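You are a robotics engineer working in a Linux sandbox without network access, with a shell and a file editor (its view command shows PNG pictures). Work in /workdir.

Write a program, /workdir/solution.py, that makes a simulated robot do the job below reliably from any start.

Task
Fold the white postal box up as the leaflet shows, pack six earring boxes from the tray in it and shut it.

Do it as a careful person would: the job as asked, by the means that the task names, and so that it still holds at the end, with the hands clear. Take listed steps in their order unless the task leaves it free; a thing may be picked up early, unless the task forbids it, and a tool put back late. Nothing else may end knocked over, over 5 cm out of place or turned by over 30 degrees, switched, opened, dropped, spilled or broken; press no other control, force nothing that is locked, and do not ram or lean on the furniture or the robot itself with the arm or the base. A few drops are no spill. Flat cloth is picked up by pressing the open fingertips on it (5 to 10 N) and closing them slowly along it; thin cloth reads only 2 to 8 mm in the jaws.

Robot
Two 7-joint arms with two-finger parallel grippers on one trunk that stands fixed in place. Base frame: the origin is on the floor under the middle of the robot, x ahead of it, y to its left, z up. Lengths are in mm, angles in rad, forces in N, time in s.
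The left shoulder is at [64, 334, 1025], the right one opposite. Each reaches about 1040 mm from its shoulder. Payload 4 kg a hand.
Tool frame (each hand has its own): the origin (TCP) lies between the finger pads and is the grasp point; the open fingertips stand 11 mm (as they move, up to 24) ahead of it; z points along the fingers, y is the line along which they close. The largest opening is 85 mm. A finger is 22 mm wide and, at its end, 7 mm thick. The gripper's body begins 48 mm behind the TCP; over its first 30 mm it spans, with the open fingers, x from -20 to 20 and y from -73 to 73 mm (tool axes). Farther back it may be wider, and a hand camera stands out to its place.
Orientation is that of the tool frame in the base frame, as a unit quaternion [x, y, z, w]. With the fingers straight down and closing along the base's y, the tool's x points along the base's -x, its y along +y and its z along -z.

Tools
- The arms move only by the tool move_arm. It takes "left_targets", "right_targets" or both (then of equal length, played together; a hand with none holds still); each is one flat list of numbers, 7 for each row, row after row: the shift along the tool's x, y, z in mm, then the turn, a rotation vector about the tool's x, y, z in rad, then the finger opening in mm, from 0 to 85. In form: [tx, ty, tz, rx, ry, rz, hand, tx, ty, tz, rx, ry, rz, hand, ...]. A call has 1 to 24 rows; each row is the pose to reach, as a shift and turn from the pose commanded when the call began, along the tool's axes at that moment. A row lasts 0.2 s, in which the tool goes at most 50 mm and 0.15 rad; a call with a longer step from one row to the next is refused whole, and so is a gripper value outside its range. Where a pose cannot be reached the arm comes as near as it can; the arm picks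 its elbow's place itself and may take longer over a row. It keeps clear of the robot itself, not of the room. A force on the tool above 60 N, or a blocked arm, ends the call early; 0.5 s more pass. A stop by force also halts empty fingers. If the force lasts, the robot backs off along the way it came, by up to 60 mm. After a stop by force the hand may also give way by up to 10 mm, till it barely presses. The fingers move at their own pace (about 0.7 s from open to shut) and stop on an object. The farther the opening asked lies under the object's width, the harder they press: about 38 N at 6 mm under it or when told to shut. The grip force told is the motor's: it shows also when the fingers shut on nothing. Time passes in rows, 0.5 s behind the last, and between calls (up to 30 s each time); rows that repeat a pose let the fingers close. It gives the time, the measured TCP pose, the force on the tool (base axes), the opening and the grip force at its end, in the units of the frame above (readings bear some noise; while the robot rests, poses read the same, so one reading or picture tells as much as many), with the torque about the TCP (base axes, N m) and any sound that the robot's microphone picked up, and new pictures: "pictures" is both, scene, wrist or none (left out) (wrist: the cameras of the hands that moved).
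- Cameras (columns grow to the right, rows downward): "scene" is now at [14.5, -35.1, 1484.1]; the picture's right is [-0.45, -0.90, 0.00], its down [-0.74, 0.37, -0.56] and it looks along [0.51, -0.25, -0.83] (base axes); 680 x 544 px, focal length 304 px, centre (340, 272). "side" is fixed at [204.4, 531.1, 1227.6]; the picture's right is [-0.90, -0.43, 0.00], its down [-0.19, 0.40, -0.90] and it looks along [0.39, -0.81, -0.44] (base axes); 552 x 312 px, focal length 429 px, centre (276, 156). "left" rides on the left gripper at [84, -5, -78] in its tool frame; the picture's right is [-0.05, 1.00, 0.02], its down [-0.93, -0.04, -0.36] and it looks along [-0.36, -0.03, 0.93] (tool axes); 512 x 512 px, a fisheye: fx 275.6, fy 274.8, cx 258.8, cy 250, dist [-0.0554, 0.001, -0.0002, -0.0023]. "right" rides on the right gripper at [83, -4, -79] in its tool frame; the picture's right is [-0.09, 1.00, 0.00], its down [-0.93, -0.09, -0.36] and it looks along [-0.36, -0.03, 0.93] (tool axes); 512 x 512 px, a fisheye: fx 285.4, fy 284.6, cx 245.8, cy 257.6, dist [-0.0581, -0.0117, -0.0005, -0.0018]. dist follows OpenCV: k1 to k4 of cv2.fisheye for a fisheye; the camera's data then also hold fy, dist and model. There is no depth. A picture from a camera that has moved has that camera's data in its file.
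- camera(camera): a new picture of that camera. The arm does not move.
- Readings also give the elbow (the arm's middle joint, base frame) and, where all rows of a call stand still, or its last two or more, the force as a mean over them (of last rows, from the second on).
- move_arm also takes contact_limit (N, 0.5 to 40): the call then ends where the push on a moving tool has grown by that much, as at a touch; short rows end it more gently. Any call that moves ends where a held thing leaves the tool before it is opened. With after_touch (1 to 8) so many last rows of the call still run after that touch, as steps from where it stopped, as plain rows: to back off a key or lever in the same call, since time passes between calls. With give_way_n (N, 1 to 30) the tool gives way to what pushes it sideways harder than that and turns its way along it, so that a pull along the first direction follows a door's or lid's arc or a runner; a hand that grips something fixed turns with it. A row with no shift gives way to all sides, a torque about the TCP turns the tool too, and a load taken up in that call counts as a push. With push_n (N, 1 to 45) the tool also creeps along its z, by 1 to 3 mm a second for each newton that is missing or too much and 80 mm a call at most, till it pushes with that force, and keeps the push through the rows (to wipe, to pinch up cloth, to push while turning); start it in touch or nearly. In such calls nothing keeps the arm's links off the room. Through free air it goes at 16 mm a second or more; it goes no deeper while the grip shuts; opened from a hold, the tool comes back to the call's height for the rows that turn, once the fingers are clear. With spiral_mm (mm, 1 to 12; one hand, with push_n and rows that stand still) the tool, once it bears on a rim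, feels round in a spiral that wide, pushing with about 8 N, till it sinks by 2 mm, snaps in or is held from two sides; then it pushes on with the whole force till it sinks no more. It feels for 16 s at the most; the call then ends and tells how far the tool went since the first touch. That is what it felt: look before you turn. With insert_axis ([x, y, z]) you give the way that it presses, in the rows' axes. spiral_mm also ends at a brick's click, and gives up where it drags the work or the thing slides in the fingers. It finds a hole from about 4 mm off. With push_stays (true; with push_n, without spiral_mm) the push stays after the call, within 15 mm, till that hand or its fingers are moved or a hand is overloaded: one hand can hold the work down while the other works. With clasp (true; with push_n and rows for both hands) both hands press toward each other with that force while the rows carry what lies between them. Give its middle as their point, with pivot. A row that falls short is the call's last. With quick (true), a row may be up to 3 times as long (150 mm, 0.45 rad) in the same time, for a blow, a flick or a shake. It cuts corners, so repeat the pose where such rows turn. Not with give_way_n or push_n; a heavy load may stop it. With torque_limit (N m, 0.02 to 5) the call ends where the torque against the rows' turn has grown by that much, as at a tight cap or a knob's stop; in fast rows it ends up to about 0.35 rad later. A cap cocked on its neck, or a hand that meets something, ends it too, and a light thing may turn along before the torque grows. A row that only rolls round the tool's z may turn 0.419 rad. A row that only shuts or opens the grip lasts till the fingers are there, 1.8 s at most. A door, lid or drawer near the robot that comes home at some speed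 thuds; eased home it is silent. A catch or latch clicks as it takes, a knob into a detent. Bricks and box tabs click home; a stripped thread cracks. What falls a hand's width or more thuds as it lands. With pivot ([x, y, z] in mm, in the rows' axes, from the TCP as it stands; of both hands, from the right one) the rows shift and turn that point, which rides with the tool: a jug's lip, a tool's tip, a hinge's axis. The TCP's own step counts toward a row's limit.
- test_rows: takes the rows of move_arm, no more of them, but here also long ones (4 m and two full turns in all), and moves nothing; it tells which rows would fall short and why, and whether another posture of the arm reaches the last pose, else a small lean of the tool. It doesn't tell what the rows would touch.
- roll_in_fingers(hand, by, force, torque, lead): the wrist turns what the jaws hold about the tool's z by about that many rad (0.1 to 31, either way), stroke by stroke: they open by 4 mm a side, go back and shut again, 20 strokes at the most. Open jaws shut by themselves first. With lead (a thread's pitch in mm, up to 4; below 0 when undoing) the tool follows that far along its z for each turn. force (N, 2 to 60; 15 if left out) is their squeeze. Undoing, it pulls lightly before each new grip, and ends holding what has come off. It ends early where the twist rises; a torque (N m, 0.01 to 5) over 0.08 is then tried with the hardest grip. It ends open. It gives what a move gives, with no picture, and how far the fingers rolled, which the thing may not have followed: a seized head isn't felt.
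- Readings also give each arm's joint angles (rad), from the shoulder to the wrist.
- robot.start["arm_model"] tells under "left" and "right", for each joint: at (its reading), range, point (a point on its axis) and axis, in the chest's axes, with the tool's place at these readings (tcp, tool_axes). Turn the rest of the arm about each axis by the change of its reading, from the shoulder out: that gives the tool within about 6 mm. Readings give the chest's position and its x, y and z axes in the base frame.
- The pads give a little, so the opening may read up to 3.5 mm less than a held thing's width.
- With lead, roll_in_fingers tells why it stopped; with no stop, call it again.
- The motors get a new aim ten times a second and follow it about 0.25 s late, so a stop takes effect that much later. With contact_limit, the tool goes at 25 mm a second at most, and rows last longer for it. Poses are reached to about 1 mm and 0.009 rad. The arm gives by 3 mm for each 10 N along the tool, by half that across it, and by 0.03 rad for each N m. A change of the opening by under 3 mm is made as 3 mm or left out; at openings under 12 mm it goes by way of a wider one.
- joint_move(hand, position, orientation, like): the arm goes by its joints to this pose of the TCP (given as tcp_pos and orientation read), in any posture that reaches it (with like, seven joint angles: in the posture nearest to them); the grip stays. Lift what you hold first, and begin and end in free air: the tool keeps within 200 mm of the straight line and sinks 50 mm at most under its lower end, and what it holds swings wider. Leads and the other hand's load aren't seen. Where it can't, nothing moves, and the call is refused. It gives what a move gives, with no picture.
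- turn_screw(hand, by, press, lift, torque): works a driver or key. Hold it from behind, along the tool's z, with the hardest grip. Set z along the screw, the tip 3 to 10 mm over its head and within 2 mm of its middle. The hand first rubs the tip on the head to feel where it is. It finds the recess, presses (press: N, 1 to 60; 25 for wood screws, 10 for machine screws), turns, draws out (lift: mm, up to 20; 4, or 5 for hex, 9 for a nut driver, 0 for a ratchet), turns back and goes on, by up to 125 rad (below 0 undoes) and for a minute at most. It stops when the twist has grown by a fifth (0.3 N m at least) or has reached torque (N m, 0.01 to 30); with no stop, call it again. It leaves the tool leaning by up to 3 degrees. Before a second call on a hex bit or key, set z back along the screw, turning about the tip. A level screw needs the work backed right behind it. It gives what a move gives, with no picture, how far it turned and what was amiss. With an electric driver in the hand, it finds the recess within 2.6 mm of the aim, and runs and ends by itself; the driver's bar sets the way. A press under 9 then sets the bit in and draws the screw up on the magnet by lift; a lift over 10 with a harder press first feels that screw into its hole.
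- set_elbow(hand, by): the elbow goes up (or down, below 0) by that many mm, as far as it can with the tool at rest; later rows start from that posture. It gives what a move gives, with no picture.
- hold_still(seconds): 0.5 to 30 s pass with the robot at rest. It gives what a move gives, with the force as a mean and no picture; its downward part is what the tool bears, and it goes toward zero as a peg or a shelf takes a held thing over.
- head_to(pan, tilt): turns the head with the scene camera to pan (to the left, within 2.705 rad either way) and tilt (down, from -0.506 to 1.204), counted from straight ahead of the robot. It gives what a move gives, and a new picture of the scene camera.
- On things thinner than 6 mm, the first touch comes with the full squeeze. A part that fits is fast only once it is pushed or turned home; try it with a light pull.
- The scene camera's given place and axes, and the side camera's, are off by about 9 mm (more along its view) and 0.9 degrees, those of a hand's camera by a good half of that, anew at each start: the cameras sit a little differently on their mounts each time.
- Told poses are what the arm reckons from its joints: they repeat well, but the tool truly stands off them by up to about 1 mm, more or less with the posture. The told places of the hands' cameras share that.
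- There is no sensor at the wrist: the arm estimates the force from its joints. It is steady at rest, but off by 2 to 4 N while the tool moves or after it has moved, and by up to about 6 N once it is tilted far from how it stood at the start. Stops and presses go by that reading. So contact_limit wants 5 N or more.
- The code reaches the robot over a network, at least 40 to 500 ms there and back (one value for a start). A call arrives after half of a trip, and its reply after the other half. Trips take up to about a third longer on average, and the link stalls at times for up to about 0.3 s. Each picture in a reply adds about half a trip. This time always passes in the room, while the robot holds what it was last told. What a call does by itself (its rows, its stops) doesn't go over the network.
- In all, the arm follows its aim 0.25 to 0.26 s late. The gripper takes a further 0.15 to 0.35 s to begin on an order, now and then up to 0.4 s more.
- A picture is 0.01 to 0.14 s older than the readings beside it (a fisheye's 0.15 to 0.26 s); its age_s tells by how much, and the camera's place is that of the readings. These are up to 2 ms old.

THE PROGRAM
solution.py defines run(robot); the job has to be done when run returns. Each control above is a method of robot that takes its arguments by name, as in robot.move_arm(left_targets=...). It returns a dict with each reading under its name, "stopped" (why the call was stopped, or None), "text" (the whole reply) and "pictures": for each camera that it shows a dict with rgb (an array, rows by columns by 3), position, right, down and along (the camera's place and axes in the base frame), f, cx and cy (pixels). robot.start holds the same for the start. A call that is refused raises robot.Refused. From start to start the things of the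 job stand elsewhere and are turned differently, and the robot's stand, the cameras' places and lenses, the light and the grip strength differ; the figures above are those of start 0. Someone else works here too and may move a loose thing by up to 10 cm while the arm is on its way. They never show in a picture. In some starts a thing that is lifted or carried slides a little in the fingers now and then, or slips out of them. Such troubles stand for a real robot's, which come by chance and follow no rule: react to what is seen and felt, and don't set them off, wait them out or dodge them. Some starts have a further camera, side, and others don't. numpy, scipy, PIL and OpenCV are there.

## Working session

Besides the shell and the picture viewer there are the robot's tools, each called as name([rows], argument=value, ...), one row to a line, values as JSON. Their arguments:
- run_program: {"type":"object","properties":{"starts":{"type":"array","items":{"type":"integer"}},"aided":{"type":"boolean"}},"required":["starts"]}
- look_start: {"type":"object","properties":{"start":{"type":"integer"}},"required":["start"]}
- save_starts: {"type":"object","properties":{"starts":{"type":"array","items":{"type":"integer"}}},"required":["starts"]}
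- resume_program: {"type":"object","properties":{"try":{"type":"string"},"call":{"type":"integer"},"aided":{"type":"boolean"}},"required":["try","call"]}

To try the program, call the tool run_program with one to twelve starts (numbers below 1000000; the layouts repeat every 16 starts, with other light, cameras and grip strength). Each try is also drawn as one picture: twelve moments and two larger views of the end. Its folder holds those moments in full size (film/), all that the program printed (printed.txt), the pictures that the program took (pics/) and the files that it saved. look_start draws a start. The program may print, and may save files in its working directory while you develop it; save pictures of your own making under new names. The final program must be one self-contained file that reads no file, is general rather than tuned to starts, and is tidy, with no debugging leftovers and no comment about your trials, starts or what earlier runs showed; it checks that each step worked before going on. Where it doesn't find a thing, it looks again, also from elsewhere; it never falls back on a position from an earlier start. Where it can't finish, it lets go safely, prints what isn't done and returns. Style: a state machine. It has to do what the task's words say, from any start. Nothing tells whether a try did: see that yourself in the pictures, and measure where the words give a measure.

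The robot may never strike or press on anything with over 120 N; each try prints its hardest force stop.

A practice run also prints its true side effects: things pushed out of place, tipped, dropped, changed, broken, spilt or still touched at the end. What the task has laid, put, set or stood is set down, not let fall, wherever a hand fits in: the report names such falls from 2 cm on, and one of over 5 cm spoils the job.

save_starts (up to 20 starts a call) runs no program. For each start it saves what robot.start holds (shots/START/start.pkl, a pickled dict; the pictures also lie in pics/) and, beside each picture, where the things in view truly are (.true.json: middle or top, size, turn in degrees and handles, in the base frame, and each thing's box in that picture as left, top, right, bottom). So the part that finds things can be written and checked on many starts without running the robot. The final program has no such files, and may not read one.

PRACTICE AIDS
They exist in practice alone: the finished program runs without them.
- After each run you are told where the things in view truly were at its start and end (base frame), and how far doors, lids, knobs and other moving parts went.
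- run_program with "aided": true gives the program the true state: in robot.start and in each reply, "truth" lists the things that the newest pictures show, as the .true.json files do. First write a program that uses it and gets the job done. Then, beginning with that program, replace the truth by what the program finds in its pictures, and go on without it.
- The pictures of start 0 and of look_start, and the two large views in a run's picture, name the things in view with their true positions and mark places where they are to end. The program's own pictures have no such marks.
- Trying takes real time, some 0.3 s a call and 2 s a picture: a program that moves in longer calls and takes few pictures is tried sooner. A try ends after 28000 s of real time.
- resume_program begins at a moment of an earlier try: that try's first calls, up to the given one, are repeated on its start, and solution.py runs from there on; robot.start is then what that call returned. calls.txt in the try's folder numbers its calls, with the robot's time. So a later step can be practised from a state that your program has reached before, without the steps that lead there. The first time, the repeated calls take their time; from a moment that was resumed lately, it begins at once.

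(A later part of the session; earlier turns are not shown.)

run_program(starts=[201,207,208,209,212,213,214,215,216,217,218,219], aided=true)

```text
start 201: the program ran to its end; ended at 1146 s after 568 calls; force stops 0; side effects: none; picture: runs/075_start201/film.png
truly, at the start (base frame, mm): white postal box middle [399.0, -124.0, 739.0], turned -85.0 degrees; earring box middle [609.0, -399.0, 749.0], turned -91.0 degrees; white postal box inside top [401.0, -124.0, 740.0], turned -85.0 degrees; earring box middle [536.0, -335.0, 749.0], turned -132.0 degrees; earring box middle [605.0, -335.0, 749.0], turned 27.0 degrees; earring box middle [534.0, -401.0, 749.0], turned -85.0 degrees; earring box middle [456.0, -336.0, 749.0], turned -53.0 degrees; earring box middle [473.0, -401.0, 749.0], turned -110.0 degrees; tray middle [540.0, -371.0, 743.0], turned 97.0 degrees; spray bottle middle [172.0, -736.0, 892.0], turned 88.0 degrees; white postal box back wall middle [487.0, -117.0, 739.0], turned to -0.0 degrees (shut 90.0, open 0.0); white postal box left back ear middle [477.0, -8.0, 739.0], turned to 0.0 degrees (shut 90.0, open 0.0); white postal box left side middle [390.0, -14.0, 739.0], turned to 0.0 degrees (shut 90.0, open 0.0); white postal box lid middle [569.0, -110.0, 739.0], turned to -0.0 degrees (shut 90.0, open 0.0); white postal box left lid wing middle [563.0, -9.0, 739.0], turned to 0.0 degrees (shut 90.0, open 0.0); white postal box front wall middle [312.0, -132.0, 739.0], turned to -0.0 degrees (shut 90.0, open 0.0)
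truly, at the end (base frame, mm): white postal box middle [448.0, -89.0, 739.0], turned 0.0 degrees; earring box middle [397.0, -61.0, 748.0], turned -179.0 degrees; white postal box inside top [448.0, -88.0, 740.0], turned 0.0 degrees; earring box middle [497.0, -60.0, 748.0], turned -1.0 degrees; earring box middle [398.0, -106.0, 748.0], turned -180.0 degrees; earring box middle [498.0, -105.0, 748.0], turned -91.0 degrees; earring box middle [448.0, -113.0, 748.0], turned 0.0 degrees; earring box middle [447.0, -57.0, 748.0], turned -1.0 degrees; white postal box lid middle [448.0, -82.0, 775.0], turned to 94.0 degrees (shut 90.0, open 0.0); white postal box wall top middle [449.0, -155.0, 776.0], turned to 87.7 degrees (shut 90.0, open 0.0); white postal box back wall middle [448.0, -19.0, 757.0], turned to 86.8 degrees (shut 90.0, open 0.0); white postal box right lid wing middle [534.0, -84.0, 761.0], turned to 95.8 degrees (shut 90.0, open 0.0); white postal box right back ear middle [519.0, -25.0, 757.0], turned to 94.1 degrees (shut 90.0, open 0.0); white postal box right side middle [540.0, -89.0, 757.0], turned to 89.0 degrees (shut 90.0, open 0.0); white postal box lid flap middle [449.0, -147.0, 759.0], turned to 85.2 degrees (shut 90.0, open 0.0); white postal box inner wall middle [449.0, -152.0, 758.0], turned to 91.2 degrees (shut 90.0, open 0.0)
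truly, parts that move: white postal box back wall turns from 90 (shut) to 0 (open) degrees: -0 at the start, -0.2 to 91.2 on the way, 86.8 at the end; white postal box left back ear turns from 90 (shut) to 0 (open) degrees: 0 at the start, -69.8 to 171 on the way, 101.3 at the end; white postal box left side turns from 90 (shut) to 0 (open) degrees: 0 at the start, 0 to 157.6 on the way, 89.9 at the end; white postal box lid turns from 90 (shut) to 0 (open) degrees: -0 at the start, -0 to 94 on the way, 94 at the end; white postal box left lid wing turns from 90 (shut) to 0 (open) degrees: 0 at the start, 0 to 163.1 on the way, 97.4 at the end; white postal box front wall turns from 90 (shut) to 0 (open) degrees: -0 at the start, -0 to 91.6 on the way, 89.1 at the end; white postal box right side turns from 90 (shut) to 0 (open) degrees: 0 at the start, 0 to 146.4 on the way, 89 at the end; white postal box right front ear turns from 90 (shut) to 0 (open) degrees: 0 at the start, -28.5 to 156.5 on the way, 89.4 at the end
The box is folded, packed with six earring boxes and shut.

start 207: the program ran to its end; ended at 1193 s after 584 calls; force stops 0; side effects: none; picture: runs/075_start207/film.png
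truly, at the start (base frame, mm): white postal box middle [435.0, 22.0, 749.0], turned -40.0 degrees; earring box middle [477.0, -218.0, 760.0], turned 115.0 degrees; white postal box inside top [436.0, 24.0, 751.0], turned -40.0 degrees; earring box middle [611.0, -289.0, 760.0], turned 38.0 degrees; earring box middle [532.0, -297.0, 760.0], turned 164.0 degrees; earring box middle [467.0, -282.0, 760.0], turned -119.0 degrees; earring box middle [546.0, -224.0, 760.0], turned -74.0 degrees; earring box middle [608.0, -222.0, 760.0], turned -31.0 degrees; white postal box front wall middle [379.0, -45.0, 749.0], turned to -0.0 degrees (shut 90.0, open 0.0); white postal box wall top middle [365.0, -62.0, 749.0], turned to -0.0 degrees (shut 90.0, open 0.0); white postal box inner wall middle [351.0, -79.0, 749.0], turned to 0.0 degrees (shut 90.0, open 0.0); white postal box left front ear middle [294.0, 24.0, 749.0], turned to 0.0 degrees (shut 90.0, open 0.0); white postal box left side middle [350.0, 92.0, 749.0], turned to 0.0 degrees (shut 90.0, open 0.0); white postal box right front ear middle [463.0, -116.0, 749.0], turned to 0.0 degrees (shut 90.0, open 0.0); white postal box back wall middle [491.0, 90.0, 749.0], turned to -0.0 degrees (shut 90.0, open 0.0); white postal box right side middle [520.0, -48.0, 749.0], turned to 0.0 degrees (shut 90.0, open 0.0)
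truly, at the end (base frame, mm): white postal box middle [451.0, -50.0, 749.0], turned 1.0 degrees; earring box middle [401.0, -22.0, 759.0], turned 91.0 degrees; white postal box inside top [451.0, -48.0, 751.0], turned 1.0 degrees; earring box middle [500.0, -21.0, 759.0], turned 1.0 degrees; earring box middle [399.0, -70.0, 759.0], turned -88.0 degrees; earring box middle [500.0, -67.0, 759.0], turned -90.0 degrees; earring box middle [450.0, -74.0, 759.0], turned -88.0 degrees; earring box middle [450.0, -18.0, 759.0], turned -89.0 degrees; white postal box lid middle [451.0, -42.0, 786.0], turned to 93.9 degrees (shut 90.0, open 0.0); white postal box wall top middle [451.0, -116.0, 786.0], turned to 91.3 degrees (shut 90.0, open 0.0); white postal box lid flap middle [451.0, -107.0, 771.0], turned to 85.1 degrees (shut 90.0, open 0.0); white postal box inner wall middle [451.0, -112.0, 768.0], turned to 87.6 degrees (shut 90.0, open 0.0); white postal box front wall middle [452.0, -119.0, 768.0], turned to 89.2 degrees (shut 90.0, open 0.0); white postal box left lid wing middle [365.0, -46.0, 772.0], turned to 96.2 degrees (shut 90.0, open 0.0); white postal box left front ear middle [383.0, -116.0, 768.0], turned to 89.4 degrees (shut 90.0, open 0.0); white postal box left side middle [359.0, -50.0, 768.0], turned to 89.7 degrees (shut 90.0, open 0.0)
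truly, parts that move: white postal box front wall turns from 90 (shut) to 0 (open) degrees: -0 at the start, -0 to 91.5 on the way, 89.2 at the end; white postal box wall top turns from 90 (shut) to 0 (open) degrees: -0 at the start, -0 to 98.6 on the way, 91.3 at the end; white postal box inner wall turns from 90 (shut) to 0 (open) degrees: 0 at the start, 0 to 100.6 on the way, 87.6 at the end; white postal box left front ear turns from 90 (shut) to 0 (open) degrees: 0 at the start, -68.5 to 158.8 on the way, 89.4 at the end; white postal box left side turns from 90 (shut) to 0 (open) degrees: 0 at the start, 0 to 157.2 on the way, 89.7 at the end; white postal box right front ear turns from 90 (shut) to 0 (open) degrees: 0 at the start, -55.2 to 157.3 on the way, 89.5 at the end; white postal box back wall turns from 90 (shut) to 0 (open) degrees: -0 at the start, -0.2 to 91.2 on the way, 88.8 at the end; white postal box right side turns from 90 (shut) to 0 (open) degrees: 0 at the start, 0 to 153.2 on the way, 90.4 at the end
The box is folded, packed with six earring boxes and shut.

start 208: the program ran to its end; ended at 1213 s after 606 calls; force stops 0; side effects: none; picture: runs/075_start208/film.png
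truly, at the start (base frame, mm): white postal box middle [481.0, -141.0, 745.0], turned -109.0 degrees; earring box middle [419.0, -414.0, 756.0], turned 16.0 degrees; white postal box inside top [483.0, -142.0, 747.0], turned -109.0 degrees; earring box middle [565.0, -411.0, 756.0], turned -109.0 degrees; earring box middle [429.0, -353.0, 756.0], turned -92.0 degrees; earring box middle [496.0, -415.0, 756.0], turned -169.0 degrees; earring box middle [501.0, -353.0, 756.0], turned 38.0 degrees; earring box middle [574.0, -339.0, 756.0], turned 87.0 degrees; tray middle [501.0, -389.0, 749.0], turned -90.0 degrees; white postal box left front ear middle [433.0, -8.0, 745.0], turned to 0.0 degrees (shut 90.0, open 0.0); white postal box inner wall middle [357.0, -99.0, 745.0], turned to 0.0 degrees (shut 90.0, open 0.0); white postal box wall top middle [378.0, -106.0, 745.0], turned to -0.0 degrees (shut 90.0, open 0.0); white postal box front wall middle [398.0, -113.0, 745.0], turned to -0.0 degrees (shut 90.0, open 0.0); white postal box left side middle [517.0, -37.0, 745.0], turned to 0.0 degrees (shut 90.0, open 0.0); white postal box right side middle [446.0, -245.0, 745.0], turned to 0.0 degrees (shut 90.0, open 0.0); spray bottle middle [101.0, -780.0, 898.0], turned 73.0 degrees
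truly, at the end (base frame, mm): white postal box middle [448.0, -102.0, 745.0], turned -1.0 degrees; earring box middle [397.0, -74.0, 755.0], turned -1.0 degrees; white postal box inside top [448.0, -101.0, 747.0], turned -1.0 degrees; earring box middle [499.0, -75.0, 755.0], turned 179.0 degrees; earring box middle [398.0, -117.0, 755.0], turned 179.0 degrees; earring box middle [498.0, -122.0, 755.0], turned -92.0 degrees; earring box middle [446.0, -128.0, 755.0], turned -1.0 degrees; earring box middle [449.0, -71.0, 755.0], turned 179.0 degrees; white postal box lid middle [448.0, -95.0, 782.0], turned to 93.6 degrees (shut 90.0, open 0.0); white postal box wall top middle [447.0, -169.0, 782.0], turned to 90.0 degrees (shut 90.0, open 0.0); white postal box lid flap middle [447.0, -160.0, 769.0], turned to 85.3 degrees (shut 90.0, open 0.0); white postal box right lid wing middle [534.0, -99.0, 769.0], turned to 94.8 degrees (shut 90.0, open 0.0); white postal box inner wall middle [447.0, -165.0, 764.0], turned to 88.9 degrees (shut 90.0, open 0.0); white postal box front wall middle [447.0, -172.0, 764.0], turned to 89.1 degrees (shut 90.0, open 0.0); white postal box right side middle [539.0, -104.0, 764.0], turned to 90.0 degrees (shut 90.0, open 0.0); white postal box right front ear middle [516.0, -170.0, 763.0], turned to 89.5 degrees (shut 90.0, open 0.0)
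truly, parts that move: white postal box left front ear turns from 90 (shut) to 0 (open) degrees: 0 at the start, -57.7 to 158.8 on the way, 89.5 at the end; white postal box inner wall turns from 90 (shut) to 0 (open) degrees: 0 at the start, 0 to 107.6 on the way, 88.9 at the end; white postal box wall top turns from 90 (shut) to 0 (open) degrees: -0 at the start, -0 to 98.3 on the way, 90 at the end; white postal box front wall turns from 90 (shut) to 0 (open) degrees: -0 at the start, -0 to 91.7 on the way, 89.1 at the end; white postal box left side turns from 90 (shut) to 0 (open) degrees: 0 at the start, 0 to 153.9 on the way, 90.6 at the end; white postal box right side turns from 90 (shut) to 0 (open) degrees: 0 at the start, 0 to 146.4 on the way, 90 at the end; white postal box right back ear turns from 90 (shut) to 0 (open) degrees: 0 at the start, -28.3 to 166.3 on the way, 99 at the end; white postal box left back ear turns from 90 (shut) to 0 (open) degrees: 0 at the start, -57.6 to 168.2 on the way, 99.5 at the end
The box is folded, packed with six earring boxes and shut.

start 209: the program ran to its end; ended at 1134 s after 621 calls; force stops 0; side effects: none; picture: runs/075_start209/film.png
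truly, at the start (base frame, mm): white postal box middle [412.0, -138.0, 739.0], turned -90.0 degrees; earring box middle [409.0, -324.0, 749.0], turned -1.0 degrees; white postal box inside top [414.0, -138.0, 740.0], turned -90.0 degrees; earring box middle [477.0, -338.0, 749.0], turned 33.0 degrees; earring box middle [410.0, -404.0, 749.0], turned 84.0 degrees; earring box middle [473.0, -401.0, 749.0], turned -71.0 degrees; earring box middle [570.0, -402.0, 749.0], turned -66.0 degrees; earring box middle [556.0, -318.0, 749.0], turned 87.0 degrees; white postal box left side middle [412.0, -28.0, 739.0], turned to 0.0 degrees (shut 90.0, open 0.0); white postal box left front ear middle [323.0, -29.0, 739.0], turned to 0.0 degrees (shut 90.0, open 0.0); white postal box left back ear middle [499.0, -28.0, 739.0], turned to 0.0 degrees (shut 90.0, open 0.0); tray middle [489.0, -365.0, 743.0], turned -87.0 degrees; white postal box front wall middle [325.0, -139.0, 739.0], turned to -0.0 degrees (shut 90.0, open 0.0); white postal box wall top middle [303.0, -139.0, 739.0], turned to -0.0 degrees (shut 90.0, open 0.0); white postal box inner wall middle [281.0, -139.0, 739.0], turned to 0.0 degrees (shut 90.0, open 0.0); white postal box back wall middle [500.0, -138.0, 739.0], turned to -0.0 degrees (shut 90.0, open 0.0)
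truly, at the end (base frame, mm): white postal box middle [447.0, -91.0, 739.0], turned 0.0 degrees; earring box middle [396.0, -60.0, 748.0], turned -1.0 degrees; white postal box inside top [447.0, -89.0, 740.0], turned 0.0 degrees; earring box middle [497.0, -61.0, 748.0], turned -91.0 degrees; earring box middle [397.0, -106.0, 748.0], turned 89.0 degrees; earring box middle [497.0, -108.0, 748.0], turned 0.0 degrees; earring box middle [446.0, -114.0, 748.0], turned 0.0 degrees; earring box middle [446.0, -59.0, 748.0], turned 90.0 degrees; white postal box lid middle [447.0, -83.0, 775.0], turned to 93.8 degrees (shut 90.0, open 0.0); white postal box wall top middle [447.0, -157.0, 776.0], turned to 87.7 degrees (shut 90.0, open 0.0); white postal box back wall middle [448.0, -20.0, 757.0], turned to 86.4 degrees (shut 90.0, open 0.0); white postal box lid flap middle [447.0, -148.0, 761.0], turned to 85.2 degrees (shut 90.0, open 0.0); white postal box left lid wing middle [362.0, -85.0, 762.0], turned to 96.6 degrees (shut 90.0, open 0.0); white postal box inner wall middle [447.0, -153.0, 758.0], turned to 91.2 degrees (shut 90.0, open 0.0); white postal box front wall middle [447.0, -160.0, 757.0], turned to 89.1 degrees (shut 90.0, open 0.0); white postal box right lid wing middle [533.0, -86.0, 762.0], turned to 95.2 degrees (shut 90.0, open 0.0)
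truly, parts that move: white postal box left side turns from 90 (shut) to 0 (open) degrees: 0 at the start, 0 to 157.7 on the way, 90.7 at the end; white postal box left front ear turns from 90 (shut) to 0 (open) degrees: 0 at the start, -70.2 to 160 on the way, 89.5 at the end; white postal box left back ear turns from 90 (shut) to 0 (open) degrees: 0 at the start, -70.2 to 172 on the way, 102.2 at the end; white postal box front wall turns from 90 (shut) to 0 (open) degrees: -0 at the start, -0 to 91.7 on the way, 89.1 at the end; white postal box wall top turns from 90 (shut) to 0 (open) degrees: -0 at the start, -0 to 98.6 on the way, 87.7 at the end; white postal box inner wall turns from 90 (shut) to 0 (open) degrees: 0 at the start, 0 to 108.6 on the way, 91.2 at the end; white postal box back wall turns from 90 (shut) to 0 (open) degrees: -0 at the start, -0.2 to 91.3 on the way, 86.4 at the end; white postal box right side turns from 90 (shut) to 0 (open) degrees: 0 at the start, 0 to 146.9 on the way, 88.7 at the end
pick_case: the earring box has moved
place_case: the earring box has slipped out
The box is folded, packed with six earring boxes and shut.

start 212: the program ran to its end; ended at 1308 s after 603 calls; force stops 0; side effects: none; picture: runs/075_start212/film.png
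truly, at the start (base frame, mm): white postal box middle [459.0, -122.0, 732.0], turned 128.0 degrees; earring box middle [534.0, -319.0, 742.0], turned -163.0 degrees; white postal box inside top [458.0, -123.0, 733.0], turned 128.0 degrees; earring box middle [407.0, -383.0, 742.0], turned -134.0 degrees; earring box middle [482.0, -428.0, 742.0], turned 63.0 degrees; earring box middle [543.0, -392.0, 742.0], turned 170.0 degrees; earring box middle [420.0, -447.0, 742.0], turned 91.0 degrees; earring box middle [472.0, -351.0, 742.0], turned -38.0 degrees; white postal box right side middle [391.0, -36.0, 732.0], turned to 0.0 degrees (shut 90.0, open 0.0); white postal box right back ear middle [323.0, -90.0, 732.0], turned to 0.0 degrees (shut 90.0, open 0.0); white postal box right front ear middle [460.0, 19.0, 732.0], turned to 0.0 degrees (shut 90.0, open 0.0); white postal box back wall middle [391.0, -177.0, 732.0], turned to -0.0 degrees (shut 90.0, open 0.0); white postal box front wall middle [528.0, -68.0, 732.0], turned to -0.0 degrees (shut 90.0, open 0.0); white postal box right lid wing middle [262.0, -151.0, 732.0], turned to 0.0 degrees (shut 90.0, open 0.0); white postal box wall top middle [545.0, -54.0, 732.0], turned to -0.0 degrees (shut 90.0, open 0.0); white postal box inner wall middle [562.0, -41.0, 732.0], turned to 0.0 degrees (shut 90.0, open 0.0)
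truly, at the end (base frame, mm): white postal box middle [449.0, -129.0, 732.0], turned 0.0 degrees; earring box middle [399.0, -101.0, 741.0], turned 179.0 degrees; white postal box inside top [449.0, -128.0, 733.0], turned 0.0 degrees; earring box middle [499.0, -100.0, 741.0], turned -90.0 degrees; earring box middle [399.0, -147.0, 741.0], turned -180.0 degrees; earring box middle [497.0, -146.0, 741.0], turned 0.0 degrees; earring box middle [449.0, -154.0, 741.0], turned 90.0 degrees; earring box middle [451.0, -98.0, 741.0], turned -90.0 degrees; white postal box lid middle [449.0, -122.0, 768.0], turned to 93.9 degrees (shut 90.0, open 0.0); white postal box wall top middle [449.0, -195.0, 769.0], turned to 87.9 degrees (shut 90.0, open 0.0); white postal box lid flap middle [449.0, -187.0, 753.0], turned to 85.3 degrees (shut 90.0, open 0.0); white postal box inner wall middle [449.0, -192.0, 751.0], turned to 91.0 degrees (shut 90.0, open 0.0); white postal box left lid wing middle [364.0, -124.0, 754.0], turned to 96.2 degrees (shut 90.0, open 0.0); white postal box front wall middle [449.0, -199.0, 750.0], turned to 89.1 degrees (shut 90.0, open 0.0); white postal box left side middle [358.0, -129.0, 750.0], turned to 90.3 degrees (shut 90.0, open 0.0); white postal box left front ear middle [380.0, -195.0, 750.0], turned to 89.5 degrees (shut 90.0, open 0.0)
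truly, parts that move: white postal box right side turns from 90 (shut) to 0 (open) degrees: 0 at the start, 0 to 157.1 on the way, 90.8 at the end; white postal box right back ear turns from 90 (shut) to 0 (open) degrees: 0 at the start, -68.1 to 168.8 on the way, 100.5 at the end; white postal box right front ear turns from 90 (shut) to 0 (open) degrees: 0 at the start, -68.1 to 158.8 on the way, 89.5 at the end; white postal box back wall turns from 90 (shut) to 0 (open) degrees: -0 at the start, -0.3 to 91.2 on the way, 87 at the end; white postal box front wall turns from 90 (shut) to 0 (open) degrees: -0 at the start, -0 to 91.6 on the way, 89.1 at the end; white postal box right lid wing turns from 90 (shut) to 0 (open) degrees: 0 at the start, 0 to 159.3 on the way, 95.1 at the end; white postal box wall top turns from 90 (shut) to 0 (open) degrees: -0 at the start, -0 to 98.6 on the way, 87.9 at the end; white postal box inner wall turns from 90 (shut) to 0 (open) degrees: 0 at the start, 0 to 107.8 on the way, 91 at the end
The box is folded, packed with six earring boxes and shut.

start 213: the program ran to its end; ended at 1179 s after 614 calls; force stops 0; side effects: none; picture: runs/075_start213/film.png
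truly, at the start (base frame, mm): white postal box middle [524.0, -84.0, 734.0], turned -100.0 degrees; earring box middle [657.0, -356.0, 745.0], turned -78.0 degrees; white postal box inside top [526.0, -85.0, 736.0], turned -100.0 degrees; earring box middle [650.0, -285.0, 745.0], turned 166.0 degrees; earring box middle [580.0, -302.0, 745.0], turned -144.0 degrees; earring box middle [508.0, -340.0, 745.0], turned -140.0 degrees; earring box middle [583.0, -395.0, 745.0], turned 169.0 degrees; earring box middle [526.0, -401.0, 745.0], turned -113.0 degrees; white postal box inner wall middle [395.0, -62.0, 734.0], turned to 0.0 degrees (shut 90.0, open 0.0); white postal box wall top middle [416.0, -66.0, 734.0], turned to -0.0 degrees (shut 90.0, open 0.0); white postal box front wall middle [437.0, -69.0, 734.0], turned to -0.0 degrees (shut 90.0, open 0.0); white postal box left front ear middle [455.0, 39.0, 734.0], turned to 0.0 degrees (shut 90.0, open 0.0); white postal box left side middle [542.0, 24.0, 734.0], turned to 0.0 degrees (shut 90.0, open 0.0); white postal box right front ear middle [418.0, -178.0, 734.0], turned to 0.0 degrees (shut 90.0, open 0.0); white postal box right side middle [505.0, -193.0, 734.0], turned to 0.0 degrees (shut 90.0, open 0.0); white postal box back wall middle [610.0, -99.0, 734.0], turned to -0.0 degrees (shut 90.0, open 0.0)
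truly, at the end (base frame, mm): white postal box middle [461.0, -70.0, 734.0], turned 0.0 degrees; earring box middle [410.0, -42.0, 744.0], turned 180.0 degrees; white postal box inside top [461.0, -68.0, 736.0], turned 0.0 degrees; earring box middle [511.0, -42.0, 744.0], turned -91.0 degrees; earring box middle [410.0, -90.0, 744.0], turned -180.0 degrees; earring box middle [510.0, -88.0, 744.0], turned 179.0 degrees; earring box middle [459.0, -94.0, 744.0], turned 180.0 degrees; earring box middle [460.0, -37.0, 744.0], turned -90.0 degrees; white postal box lid middle [461.0, -63.0, 771.0], turned to 92.9 degrees (shut 90.0, open 0.0); white postal box wall top middle [460.0, -136.0, 771.0], turned to 87.1 degrees (shut 90.0, open 0.0); white postal box lid flap middle [461.0, -128.0, 757.0], turned to 86.3 degrees (shut 90.0, open 0.0); white postal box inner wall middle [460.0, -132.0, 753.0], turned to 91.8 degrees (shut 90.0, open 0.0); white postal box front wall middle [460.0, -139.0, 753.0], turned to 89.1 degrees (shut 90.0, open 0.0); white postal box right lid wing middle [547.0, -66.0, 757.0], turned to 94.5 degrees (shut 90.0, open 0.0); white postal box right front ear middle [530.0, -136.0, 753.0], turned to 89.4 degrees (shut 90.0, open 0.0); white postal box right side middle [553.0, -70.0, 753.0], turned to 88.8 degrees (shut 90.0, open 0.0)
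truly, parts that move: white postal box inner wall turns from 90 (shut) to 0 (open) degrees: 0 at the start, 0 to 106.3 on the way, 91.8 at the end; white postal box wall top turns from 90 (shut) to 0 (open) degrees: -0 at the start, -0 to 98.5 on the way, 87.1 at the end; white postal box front wall turns from 90 (shut) to 0 (open) degrees: -0 at the start, -0 to 91.6 on the way, 89.1 at the end; white postal box left front ear turns from 90 (shut) to 0 (open) degrees: 0 at the start, -64.3 to 162.6 on the way, 89.4 at the end; white postal box left side turns from 90 (shut) to 0 (open) degrees: 0 at the start, 0 to 155.9 on the way, 89.6 at the end; white postal box right front ear turns from 90 (shut) to 0 (open) degrees: 0 at the start, -27.5 to 156.3 on the way, 89.4 at the end; white postal box right side turns from 90 (shut) to 0 (open) degrees: 0 at the start, 0 to 145.7 on the way, 88.8 at the end; white postal box back wall turns from 90 (shut) to 0 (open) degrees: -0 at the start, -0.2 to 91.1 on the way, 88.6 at the end
place_case: the box has moved
The box is folded, packed with six earring boxes and shut.

start 214: the program ran to its end; ended at 1204 s after 568 calls; force stops 0; side effects: none; picture: runs/075_start214/film.png
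truly, at the start (base frame, mm): white postal box middle [444.0, -15.0, 736.0], turned -102.0 degrees; earring box middle [650.0, -321.0, 747.0], turned -96.0 degrees; white postal box inside top [446.0, -16.0, 738.0], turned -102.0 degrees; earring box middle [577.0, -262.0, 747.0], turned -82.0 degrees; earring box middle [653.0, -251.0, 747.0], turned -142.0 degrees; earring box middle [497.0, -304.0, 747.0], turned 122.0 degrees; earring box middle [526.0, -367.0, 747.0], turned -119.0 degrees; earring box middle [594.0, -353.0, 747.0], turned 123.0 degrees; tray middle [583.0, -308.0, 740.0], turned -76.0 degrees; white postal box front wall middle [358.0, 3.0, 736.0], turned to -0.0 degrees (shut 90.0, open 0.0); white postal box wall top middle [337.0, 7.0, 736.0], turned to -0.0 degrees (shut 90.0, open 0.0); white postal box inner wall middle [316.0, 12.0, 736.0], turned to 0.0 degrees (shut 90.0, open 0.0); white postal box right front ear middle [335.0, -105.0, 736.0], turned to 0.0 degrees (shut 90.0, open 0.0); white postal box right side middle [422.0, -123.0, 736.0], turned to 0.0 degrees (shut 90.0, open 0.0); white postal box left front ear middle [380.0, 110.0, 736.0], turned to 0.0 degrees (shut 90.0, open 0.0); white postal box left side middle [467.0, 93.0, 736.0], turned to 0.0 degrees (shut 90.0, open 0.0)
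truly, at the end (base frame, mm): white postal box middle [450.0, -96.0, 736.0], turned 0.0 degrees; earring box middle [399.0, -67.0, 746.0], turned -90.0 degrees; white postal box inside top [450.0, -94.0, 738.0], turned 0.0 degrees; earring box middle [500.0, -66.0, 746.0], turned -90.0 degrees; earring box middle [399.0, -114.0, 746.0], turned 90.0 degrees; earring box middle [500.0, -115.0, 746.0], turned -180.0 degrees; earring box middle [449.0, -119.0, 746.0], turned 90.0 degrees; earring box middle [449.0, -63.0, 746.0], turned -180.0 degrees; white postal box lid middle [450.0, -89.0, 772.0], turned to 94.5 degrees (shut 90.0, open 0.0); white postal box wall top middle [450.0, -162.0, 773.0], turned to 90.1 degrees (shut 90.0, open 0.0); white postal box back wall middle [450.0, -26.0, 755.0], turned to 86.5 degrees (shut 90.0, open 0.0); white postal box lid flap middle [450.0, -154.0, 757.0], turned to 84.6 degrees (shut 90.0, open 0.0); white postal box inner wall middle [450.0, -158.0, 755.0], turned to 88.9 degrees (shut 90.0, open 0.0); white postal box right lid wing middle [536.0, -91.0, 758.0], turned to 96.0 degrees (shut 90.0, open 0.0); white postal box left lid wing middle [365.0, -91.0, 758.0], turned to 98.4 degrees (shut 90.0, open 0.0); white postal box front wall middle [450.0, -166.0, 755.0], turned to 89.2 degrees (shut 90.0, open 0.0)
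truly, parts that move: white postal box front wall turns from 90 (shut) to 0 (open) degrees: -0 at the start, -0 to 91.7 on the way, 89.2 at the end; white postal box wall top turns from 90 (shut) to 0 (open) degrees: -0 at the start, -0 to 98.6 on the way, 90.1 at the end; white postal box inner wall turns from 90 (shut) to 0 (open) degrees: 0 at the start, 0 to 108.3 on the way, 88.9 at the end; white postal box right front ear turns from 90 (shut) to 0 (open) degrees: 0 at the start, -69.8 to 160.9 on the way, 89.5 at the end; white postal box right side turns from 90 (shut) to 0 (open) degrees: 0 at the start, 0 to 157.6 on the way, 90.9 at the end; white postal box left front ear turns from 90 (shut) to 0 (open) degrees: 0 at the start, -61.4 to 161.5 on the way, 89.5 at the end; white postal box left side turns from 90 (shut) to 0 (open) degrees: 0 at the start, 0 to 155 on the way, 90 at the end; white postal box left back ear turns from 90 (shut) to 0 (open) degrees: 0 at the start, -61.3 to 167.4 on the way, 97.8 at the end
The box is folded, packed with six earring boxes and shut.

start 215: the program ran to its end; ended at 1212 s after 571 calls; force stops 0; side effects: none; picture: runs/075_start215/film.png
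truly, at the start (base frame, mm): white postal box middle [608.0, -100.0, 734.0], turned 5.0 degrees; earring box middle [533.0, -395.0, 744.0], turned 91.0 degrees; white postal box inside top [607.0, -99.0, 735.0], turned 5.0 degrees; earring box middle [530.0, -317.0, 744.0], turned -156.0 degrees; earring box middle [598.0, -316.0, 744.0], turned -173.0 degrees; earring box middle [590.0, -392.0, 744.0], turned 79.0 degrees; earring box middle [684.0, -392.0, 744.0], turned 172.0 degrees; earring box middle [656.0, -300.0, 744.0], turned 166.0 degrees; white postal box left back ear middle [491.0, -23.0, 734.0], turned to 0.0 degrees (shut 90.0, open 0.0); white postal box left lid wing middle [492.0, 63.0, 734.0], turned to 0.0 degrees (shut 90.0, open 0.0); white postal box left side middle [498.0, -110.0, 734.0], turned to 0.0 degrees (shut 90.0, open 0.0); spray bottle trigger middle [210.0, -706.0, 978.0], turned to -0.0 degrees (shut 0.0, open 20.0); white postal box lid middle [593.0, 69.0, 734.0], turned to -0.0 degrees (shut 90.0, open 0.0); white postal box back wall middle [600.0, -13.0, 734.0], turned to -0.0 degrees (shut 90.0, open 0.0); white postal box lid flap middle [586.0, 147.0, 734.0], turned to 0.0 degrees (shut 90.0, open 0.0); white postal box left front ear middle [506.0, -198.0, 734.0], turned to 0.0 degrees (shut 90.0, open 0.0)
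truly, at the end (base frame, mm): white postal box middle [543.0, -37.0, 734.0], turned -9.0 degrees; earring box middle [497.0, -3.0, 743.0], turned 82.0 degrees; white postal box inside top [544.0, -36.0, 735.0], turned -9.0 degrees; earring box middle [595.0, -18.0, 743.0], turned 81.0 degrees; earring box middle [490.0, -47.0, 743.0], turned 172.0 degrees; earring box middle [589.0, -61.0, 743.0], turned -9.0 degrees; earring box middle [539.0, -62.0, 743.0], turned 172.0 degrees; earring box middle [546.0, -7.0, 743.0], turned -98.0 degrees; white postal box lid middle [544.0, -30.0, 770.0], turned to 94.0 degrees (shut 90.0, open 0.0); white postal box wall top middle [533.0, -103.0, 771.0], turned to 87.5 degrees (shut 90.0, open 0.0); white postal box lid flap middle [535.0, -94.0, 756.0], turned to 85.0 degrees (shut 90.0, open 0.0); white postal box inner wall middle [534.0, -99.0, 753.0], turned to 91.4 degrees (shut 90.0, open 0.0); white postal box front wall middle [533.0, -106.0, 753.0], turned to 89.1 degrees (shut 90.0, open 0.0); white postal box right front ear middle [602.0, -113.0, 753.0], turned to 89.4 degrees (shut 90.0, open 0.0); white postal box right lid wing middle [629.0, -45.0, 757.0], turned to 94.7 degrees (shut 90.0, open 0.0); white postal box left front ear middle [466.0, -92.0, 752.0], turned to 89.5 degrees (shut 90.0, open 0.0)
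truly, parts that move: white postal box left back ear turns from 90 (shut) to 0 (open) degrees: 0 at the start, -67.9 to 170.9 on the way, 101.4 at the end; white postal box left lid wing turns from 90 (shut) to 0 (open) degrees: 0 at the start, 0 to 161.3 on the way, 96.3 at the end; white postal box left side turns from 90 (shut) to 0 (open) degrees: 0 at the start, 0 to 157.1 on the way, 90.2 at the end; spray bottle trigger turns from 0 (shut) to 20 (open) degrees: -0 at the start, -0 to -0 on the way, -0 at the end; white postal box lid turns from 90 (shut) to 0 (open) degrees: -0 at the start, -0 to 94 on the way, 94 at the end; white postal box back wall turns from 90 (shut) to 0 (open) degrees: -0 at the start, -0 to 91.2 on the way, 86.7 at the end; white postal box lid flap turns from 90 (shut) to 0 (open) degrees: 0 at the start, 0 to 100.4 on the way, 85 at the end; white postal box left front ear turns from 90 (shut) to 0 (open) degrees: 0 at the start, -67.9 to 161 on the way, 89.5 at the end
The box is folded, packed with six earring boxes and shut.

start 216: the program ran to its end; ended at 1145 s after 564 calls; force stops 0; side effects: none; picture: runs/075_start216/film.png
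truly, at the start (base frame, mm): white postal box middle [513.0, -67.0, 735.0], turned -105.0 degrees; earring box middle [539.0, -295.0, 746.0], turned -64.0 degrees; white postal box inside top [515.0, -67.0, 737.0], turned -105.0 degrees; earring box middle [672.0, -381.0, 746.0], turned -88.0 degrees; earring box middle [608.0, -366.0, 746.0], turned 10.0 degrees; earring box middle [599.0, -297.0, 746.0], turned 29.0 degrees; earring box middle [692.0, -311.0, 746.0], turned -168.0 degrees; earring box middle [540.0, -363.0, 746.0], turned 76.0 degrees; white postal box inner wall middle [387.0, -34.0, 735.0], turned to 0.0 degrees (shut 90.0, open 0.0); white postal box wall top middle [407.0, -39.0, 735.0], turned to -0.0 degrees (shut 90.0, open 0.0); white postal box left front ear middle [456.0, 62.0, 735.0], turned to 0.0 degrees (shut 90.0, open 0.0); white postal box front wall middle [428.0, -45.0, 735.0], turned to -0.0 degrees (shut 90.0, open 0.0); white postal box left side middle [541.0, 40.0, 735.0], turned to 0.0 degrees (shut 90.0, open 0.0); white postal box right front ear middle [400.0, -151.0, 735.0], turned to 0.0 degrees (shut 90.0, open 0.0); tray middle [604.0, -342.0, 739.0], turned -100.0 degrees; white postal box right side middle [486.0, -174.0, 735.0], turned to 0.0 degrees (shut 90.0, open 0.0)
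truly, at the end (base frame, mm): white postal box middle [452.0, -58.0, 735.0], turned -1.0 degrees; earring box middle [402.0, -28.0, 745.0], turned 0.0 degrees; white postal box inside top [452.0, -56.0, 737.0], turned -1.0 degrees; earring box middle [502.0, -31.0, 745.0], turned 0.0 degrees; earring box middle [400.0, -75.0, 745.0], turned -180.0 degrees; earring box middle [501.0, -75.0, 745.0], turned 180.0 degrees; earring box middle [450.0, -82.0, 745.0], turned 91.0 degrees; earring box middle [451.0, -26.0, 745.0], turned -90.0 degrees; white postal box lid middle [452.0, -51.0, 773.0], turned to 93.5 degrees (shut 90.0, open 0.0); white postal box wall top middle [451.0, -124.0, 772.0], turned to 88.3 degrees (shut 90.0, open 0.0); white postal box lid flap middle [452.0, -116.0, 759.0], turned to 85.4 degrees (shut 90.0, open 0.0); white postal box right lid wing middle [538.0, -54.0, 759.0], turned to 95.1 degrees (shut 90.0, open 0.0); white postal box inner wall middle [451.0, -120.0, 754.0], turned to 90.6 degrees (shut 90.0, open 0.0); white postal box front wall middle [451.0, -127.0, 754.0], turned to 89.1 degrees (shut 90.0, open 0.0); white postal box right side middle [544.0, -59.0, 754.0], turned to 88.8 degrees (shut 90.0, open 0.0); white postal box right front ear middle [521.0, -125.0, 754.0], turned to 89.4 degrees (shut 90.0, open 0.0)
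truly, parts that move: white postal box inner wall turns from 90 (shut) to 0 (open) degrees: 0 at the start, 0 to 109.1 on the way, 90.6 at the end; white postal box wall top turns from 90 (shut) to 0 (open) degrees: -0 at the start, -0 to 98.1 on the way, 88.3 at the end; white postal box left front ear turns from 90 (shut) to 0 (open) degrees: 0 at the start, -66 to 159.2 on the way, 89.5 at the end; white postal box front wall turns from 90 (shut) to 0 (open) degrees: -0 at the start, -0 to 91.6 on the way, 89.1 at the end; white postal box left side turns from 90 (shut) to 0 (open) degrees: 0 at the start, 0 to 156.4 on the way, 90.1 at the end; white postal box right front ear turns from 90 (shut) to 0 (open) degrees: 0 at the start, -31.1 to 158.7 on the way, 89.4 at the end; white postal box right side turns from 90 (shut) to 0 (open) degrees: 0 at the start, 0 to 147 on the way, 88.8 at the end; white postal box left back ear turns from 90 (shut) to 0 (open) degrees: 0 at the start, -65.9 to 172 on the way, 102.5 at the end
The box is folded, packed with six earring boxes and shut.

start 217: the program ran to its end; ended at 1156 s after 582 calls; force stops 0; side effects: none; picture: runs/075_start217/film.png
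truly, at the start (base frame, mm): white postal box middle [399.0, -124.0, 739.0], turned -85.0 degrees; earring box middle [609.0, -399.0, 749.0], turned -91.0 degrees; white postal box inside top [401.0, -124.0, 740.0], turned -85.0 degrees; earring box middle [536.0, -335.0, 749.0], turned -132.0 degrees; earring box middle [605.0, -335.0, 749.0], turned 27.0 degrees; earring box middle [534.0, -401.0, 749.0], turned -85.0 degrees; earring box middle [456.0, -336.0, 749.0], turned -53.0 degrees; earring box middle [473.0, -401.0, 749.0], turned -110.0 degrees; white postal box left side middle [390.0, -14.0, 739.0], turned to 0.0 degrees (shut 90.0, open 0.0); white postal box left front ear middle [302.0, -22.0, 739.0], turned to 0.0 degrees (shut 90.0, open 0.0); white postal box left back ear middle [477.0, -8.0, 739.0], turned to 0.0 degrees (shut 90.0, open 0.0); white postal box front wall middle [312.0, -132.0, 739.0], turned to -0.0 degrees (shut 90.0, open 0.0); white postal box wall top middle [290.0, -134.0, 739.0], turned to -0.0 degrees (shut 90.0, open 0.0); white postal box back wall middle [487.0, -117.0, 739.0], turned to -0.0 degrees (shut 90.0, open 0.0); white postal box inner wall middle [269.0, -135.0, 739.0], turned to -0.0 degrees (shut 90.0, open 0.0); spray bottle middle [172.0, -736.0, 892.0], turned 88.0 degrees
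truly, at the end (base frame, mm): white postal box middle [445.0, -99.0, 739.0], turned -1.0 degrees; earring box middle [394.0, -71.0, 748.0], turned 179.0 degrees; white postal box inside top [445.0, -98.0, 740.0], turned -1.0 degrees; earring box middle [494.0, -72.0, 748.0], turned -1.0 degrees; earring box middle [393.0, -117.0, 748.0], turned 179.0 degrees; earring box middle [493.0, -117.0, 748.0], turned -91.0 degrees; earring box middle [443.0, -124.0, 748.0], turned -1.0 degrees; earring box middle [446.0, -69.0, 748.0], turned 0.0 degrees; white postal box lid middle [445.0, -92.0, 776.0], turned to 93.3 degrees (shut 90.0, open 0.0); white postal box wall top middle [444.0, -165.0, 776.0], turned to 88.5 degrees (shut 90.0, open 0.0); white postal box lid flap middle [444.0, -157.0, 762.0], turned to 85.7 degrees (shut 90.0, open 0.0); white postal box inner wall middle [444.0, -161.0, 758.0], turned to 90.4 degrees (shut 90.0, open 0.0); white postal box right lid wing middle [530.0, -96.0, 762.0], turned to 95.2 degrees (shut 90.0, open 0.0); white postal box front wall middle [444.0, -169.0, 757.0], turned to 89.1 degrees (shut 90.0, open 0.0); white postal box right side middle [536.0, -100.0, 757.0], turned to 89.0 degrees (shut 90.0, open 0.0); white postal box back wall middle [445.0, -29.0, 757.0], turned to 86.5 degrees (shut 90.0, open 0.0)
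truly, parts that move: white postal box left side turns from 90 (shut) to 0 (open) degrees: 0 at the start, 0 to 156.8 on the way, 90.3 at the end; white postal box left front ear turns from 90 (shut) to 0 (open) degrees: 0 at the start, -67.8 to 160.7 on the way, 89.5 at the end; white postal box left back ear turns from 90 (shut) to 0 (open) degrees: 0 at the start, -67.8 to 170.1 on the way, 100.1 at the end; white postal box front wall turns from 90 (shut) to 0 (open) degrees: -0 at the start, -0 to 91.6 on the way, 89.1 at the end; white postal box wall top turns from 90 (shut) to 0 (open) degrees: -0 at the start, -0 to 98.4 on the way, 88.5 at the end; white postal box back wall turns from 90 (shut) to 0 (open) degrees: -0 at the start, -0.2 to 91.1 on the way, 86.5 at the end; white postal box inner wall turns from 90 (shut) to 0 (open) degrees: -0 at the start, -0 to 108.7 on the way, 90.4 at the end; white postal box right side turns from 90 (shut) to 0 (open) degrees: 0 at the start, 0 to 149.1 on the way, 89 at the end
The box is folded, packed with six earring boxes and shut.

start 218: the program ran to its end; ended at 1110 s after 580 calls; force stops 0; side effects: none; picture: runs/075_start218/film.png
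truly, at the start (base frame, mm): white postal box middle [464.0, -1.0, 736.0], turned -97.0 degrees; earring box middle [616.0, -268.0, 746.0], turned 30.0 degrees; white postal box inside top [465.0, -1.0, 737.0], turned -97.0 degrees; earring box middle [453.0, -209.0, 746.0], turned -98.0 degrees; earring box middle [524.0, -275.0, 746.0], turned -109.0 degrees; earring box middle [456.0, -270.0, 746.0], turned 163.0 degrees; earring box middle [545.0, -211.0, 746.0], turned 162.0 degrees; earring box middle [621.0, -201.0, 746.0], turned 23.0 degrees; white postal box front wall middle [376.0, 10.0, 736.0], turned to -0.0 degrees (shut 90.0, open 0.0); white postal box wall top middle [355.0, 12.0, 736.0], turned to -0.0 degrees (shut 90.0, open 0.0); white postal box inner wall middle [333.0, 15.0, 736.0], turned to 0.0 degrees (shut 90.0, open 0.0); white postal box left front ear middle [389.0, 119.0, 736.0], turned to 0.0 degrees (shut 90.0, open 0.0); tray middle [539.0, -234.0, 740.0], turned -92.0 degrees; white postal box right front ear middle [362.0, -99.0, 736.0], turned to 0.0 degrees (shut 90.0, open 0.0); white postal box left side middle [477.0, 108.0, 736.0], turned to 0.0 degrees (shut 90.0, open 0.0); white postal box right side middle [450.0, -111.0, 736.0], turned to 0.0 degrees (shut 90.0, open 0.0)
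truly, at the end (base frame, mm): white postal box middle [449.0, -33.0, 736.0], turned 0.0 degrees; earring box middle [398.0, -4.0, 745.0], turned 90.0 degrees; white postal box inside top [449.0, -32.0, 737.0], turned 0.0 degrees; earring box middle [499.0, -4.0, 745.0], turned -90.0 degrees; earring box middle [398.0, -50.0, 745.0], turned -90.0 degrees; earring box middle [499.0, -50.0, 745.0], turned -90.0 degrees; earring box middle [448.0, -59.0, 745.0], turned -89.0 degrees; earring box middle [448.0, -2.0, 745.0], turned -90.0 degrees; white postal box lid middle [449.0, -27.0, 773.0], turned to 92.2 degrees (shut 90.0, open 0.0); white postal box wall top middle [448.0, -99.0, 773.0], turned to 87.5 degrees (shut 90.0, open 0.0); white postal box lid flap middle [449.0, -91.0, 759.0], turned to 87.0 degrees (shut 90.0, open 0.0); white postal box inner wall middle [448.0, -96.0, 755.0], turned to 91.3 degrees (shut 90.0, open 0.0); white postal box front wall middle [448.0, -103.0, 755.0], turned to 89.1 degrees (shut 90.0, open 0.0); white postal box right front ear middle [518.0, -100.0, 755.0], turned to 89.4 degrees (shut 90.0, open 0.0); white postal box right lid wing middle [535.0, -30.0, 760.0], turned to 93.7 degrees (shut 90.0, open 0.0); white postal box left front ear middle [380.0, -99.0, 754.0], turned to 89.4 degrees (shut 90.0, open 0.0)
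truly, parts that move: white postal box front wall turns from 90 (shut) to 0 (open) degrees: -0 at the start, -0 to 91.6 on the way, 89.1 at the end; white postal box wall top turns from 90 (shut) to 0 (open) degrees: -0 at the start, -0 to 98.7 on the way, 87.5 at the end; white postal box inner wall turns from 90 (shut) to 0 (open) degrees: 0 at the start, 0 to 108.9 on the way, 91.3 at the end; white postal box left front ear turns from 90 (shut) to 0 (open) degrees: 0 at the start, -63.7 to 160.1 on the way, 89.4 at the end; white postal box right front ear turns from 90 (shut) to 0 (open) degrees: 0 at the start, -28.1 to 157.7 on the way, 89.4 at the end; white postal box left side turns from 90 (shut) to 0 (open) degrees: 0 at the start, 0 to 155.7 on the way, 90 at the end; white postal box right side turns from 90 (shut) to 0 (open) degrees: 0 at the start, 0 to 146.3 on the way, 88.7 at the end; white postal box left back ear turns from 90 (shut) to 0 (open) degrees: 0 at the start, -63.7 to 166.7 on the way, 98.4 at the end
The box is folded, packed with six earring boxes and shut.

start 219: the program ran to its end; ended at 1157 s after 587 calls; force stops 0; side effects: none; picture: runs/075_start219/film.png
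truly, at the start (base frame, mm): white postal box middle [438.0, -64.0, 737.0], turned -100.0 degrees; earring box middle [524.0, -306.0, 747.0], turned 114.0 degrees; white postal box inside top [440.0, -64.0, 738.0], turned -100.0 degrees; earring box middle [584.0, -312.0, 747.0], turned 103.0 degrees; earring box middle [441.0, -307.0, 747.0], turned -178.0 degrees; earring box middle [519.0, -384.0, 747.0], turned 54.0 degrees; earring box middle [454.0, -374.0, 747.0], turned -73.0 degrees; earring box middle [591.0, -388.0, 747.0], turned -140.0 degrees; white postal box left back ear middle [543.0, 29.0, 737.0], turned to 0.0 degrees (shut 90.0, open 0.0); white postal box back wall middle [524.0, -79.0, 737.0], turned to -0.0 degrees (shut 90.0, open 0.0); white postal box left lid wing middle [626.0, 5.0, 737.0], turned to 0.0 degrees (shut 90.0, open 0.0); white postal box left side middle [457.0, 45.0, 737.0], turned to 0.0 degrees (shut 90.0, open 0.0); white postal box lid middle [606.0, -94.0, 737.0], turned to -0.0 degrees (shut 90.0, open 0.0); white postal box lid flap middle [682.0, -108.0, 737.0], turned to 0.0 degrees (shut 90.0, open 0.0); white postal box left front ear middle [370.0, 60.0, 737.0], turned to 0.0 degrees (shut 90.0, open 0.0); hand wheel middle [514.0, 250.0, 793.0], turned 95.0 degrees
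truly, at the end (base frame, mm): white postal box middle [447.0, -88.0, 737.0], turned -2.0 degrees; earring box middle [398.0, -57.0, 746.0], turned 177.0 degrees; white postal box inside top [447.0, -86.0, 738.0], turned -2.0 degrees; earring box middle [498.0, -60.0, 746.0], turned -93.0 degrees; earring box middle [396.0, -103.0, 746.0], turned -2.0 degrees; earring box middle [496.0, -111.0, 746.0], turned 88.0 degrees; earring box middle [444.0, -112.0, 746.0], turned 89.0 degrees; earring box middle [446.0, -56.0, 746.0], turned 178.0 degrees; white postal box lid middle [447.0, -81.0, 773.0], turned to 94.0 degrees (shut 90.0, open 0.0); white postal box wall top middle [445.0, -154.0, 774.0], turned to 88.6 degrees (shut 90.0, open 0.0); white postal box left lid wing middle [362.0, -81.0, 760.0], turned to 97.2 degrees (shut 90.0, open 0.0); white postal box lid flap middle [445.0, -146.0, 758.0], turned to 85.2 degrees (shut 90.0, open 0.0); white postal box left side middle [355.0, -85.0, 756.0], turned to 90.2 degrees (shut 90.0, open 0.0); white postal box inner wall middle [445.0, -150.0, 756.0], turned to 90.3 degrees (shut 90.0, open 0.0); white postal box back wall middle [449.0, -18.0, 756.0], turned to 86.8 degrees (shut 90.0, open 0.0); white postal box left back ear middle [378.0, -22.0, 755.0], turned to 95.2 degrees (shut 90.0, open 0.0)
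truly, parts that move: white postal box left back ear turns from 90 (shut) to 0 (open) degrees: 0 at the start, -69.1 to 167.5 on the way, 95.2 at the end; white postal box back wall turns from 90 (shut) to 0 (open) degrees: -0 at the start, -0.1 to 91.1 on the way, 86.8 at the end; white postal box left lid wing turns from 90 (shut) to 0 (open) degrees: 0 at the start, 0 to 162.8 on the way, 97.2 at the end; white postal box left side turns from 90 (shut) to 0 (open) degrees: 0 at the start, 0 to 157.4 on the way, 90.2 at the end; white postal box lid turns from 90 (shut) to 0 (open) degrees: -0 at the start, -0 to 94 on the way, 94 at the end; white postal box lid flap turns from 90 (shut) to 0 (open) degrees: 0 at the start, 0 to 102.1 on the way, 85.2 at the end; white postal box left front ear turns from 90 (shut) to 0 (open) degrees: 0 at the start, -69.1 to 162.9 on the way, 89.5 at the end; white postal box front wall turns from 90 (shut) to 0 (open) degrees: -0 at the start, -0 to 91.6 on the way, 89.1 at the end
The box is folded, packed with six earring boxes and shut.
```

```bash
cd /workdir/dev && for s in 209 213; do echo == $s; grep -B3 -A9 "TROUBLE text=the \(earring box has sl\|box has\)" ../runs/075_start$s/log.txt | grep -v STATE | sed -E 's/ +/ /g' | cut -c1-170; done; grep -h freed ../runs/075*/log.txt | sed -E 's/\[ +/[/g; s/ +/ /g' | awk -F'e=' '{split($2,a,/[] []+/); printf "%s ", a[4]}'; ls /workdir /tmp/*.png | head -40
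```

```text
== 209
 #540 note: ['stopped in row 3 (right hand): the held thing left the tool; the commanded pose is now the measured one']
#542 t=999 carried force=0.10 | r [32.2 0.6 53.2] e=[-0.6 0.2 0.1] f=[ 1.6 -0.5 1.5] g=35.3
#542 t=999 TROUBLE text=the earring box has slipped out ERR 0.3,-0.6,-0.3
 at [('place_case', 1488)]
#547 t=1007 found score=0.64 share=0.62 ERR 0.3,-0.6,-0.3
#550 t=1010 room now=11.9 best=5.1 goal=[450 -95 90] ERR 1.8,-0.4,-0.4
#553 t=1014 inspect shares=[0.5, 0.04] angles={} ERR 1.8,-0.4,-0.4
#553 t=1014 count inside=[[29.0, -51.0, -0.0], [30.0, 51.0, 0.0], [-17.0, -50.0, 0.0], [-23.0, 0.0, 1.0], [-15.0, 51.0, 0.0]] ERR 0.3,-0.6,-0.4
#561 t=1026 case grip=[ 407.3 -325.3 -91.7] case=[ 406.2 -324. -0.5] misfit=0.10 ERR 0.3,-0.6,-0.4
#565 t=1030 ground | r [-233.9 39.9 10.8] e=[ 0.2 -0.1 2.7] f=[ 1. -0.6 7.9] g=50.8
== 213
#489 t=968 carried force=10.9 | r [-23.1 0. 47.2] e=[-0. -0.1 0.7] f=[ 0.6 0. -2.1] g=38.8 || {x=450.0 y=-11.0 yaw=92.0}
#491 t=969 confirm share=0.00 moved=0.00 ERR 10.2,-66.4,-2.8
#491 t=969 TROUBLE text=the box has moved ERR 10.2,-66.4,-2.8
 at [('place_case', 1489), ('confirm', 891)]
#494 t=975 down | r [-263.1 -50.5 12.3] e=[0. 0. 2.9] f=[-0.1 1. 4.7] g=38.8
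#502 t=986 found score=0.71 share=0.76 ERR 10.2,-66.4,-2.8
#505 t=990 room now=9004.0 best=2.6 goal=[460 -70 90] ERR 1.6,-1.1,0.6
#509 t=997 confirm share=0.67 moved=3.0 ERR 1.6,-1.1,0.6
#511 t=1001 pinch | r [-66.2 0.5 23.3] e=[-0.5 -0.2 -0.7] f=[-0.1 1.2 0.3] g=9.5 || {x=449.0 y=-12.0 yaw=93.0 inner=92.7}
#512 t=1005 slid | r [-65.6 0.3 23.8] e=[-0.3 0.4 -0.7] f=[-1. 1.6 -1.5] g=9.5 || {x=461.0 y=-70.0 yaw=90.0}
#517 t=1011 inspect shares=[0.62, 0.09] angles={} ERR -1.0,0.0,0.0 || {top=87.1}
-0.9 2.5 0.7 -0.5 1.2 0.9 0.6 -1.5 0.6 2.5 0.9 -0.3 /tmp/a.png
/tmp/b.png
/tmp/leaf.png
/tmp/m.png
/tmp/m2.png

/workdir:
dev
pics
runs
shots
solution.py
start0
```

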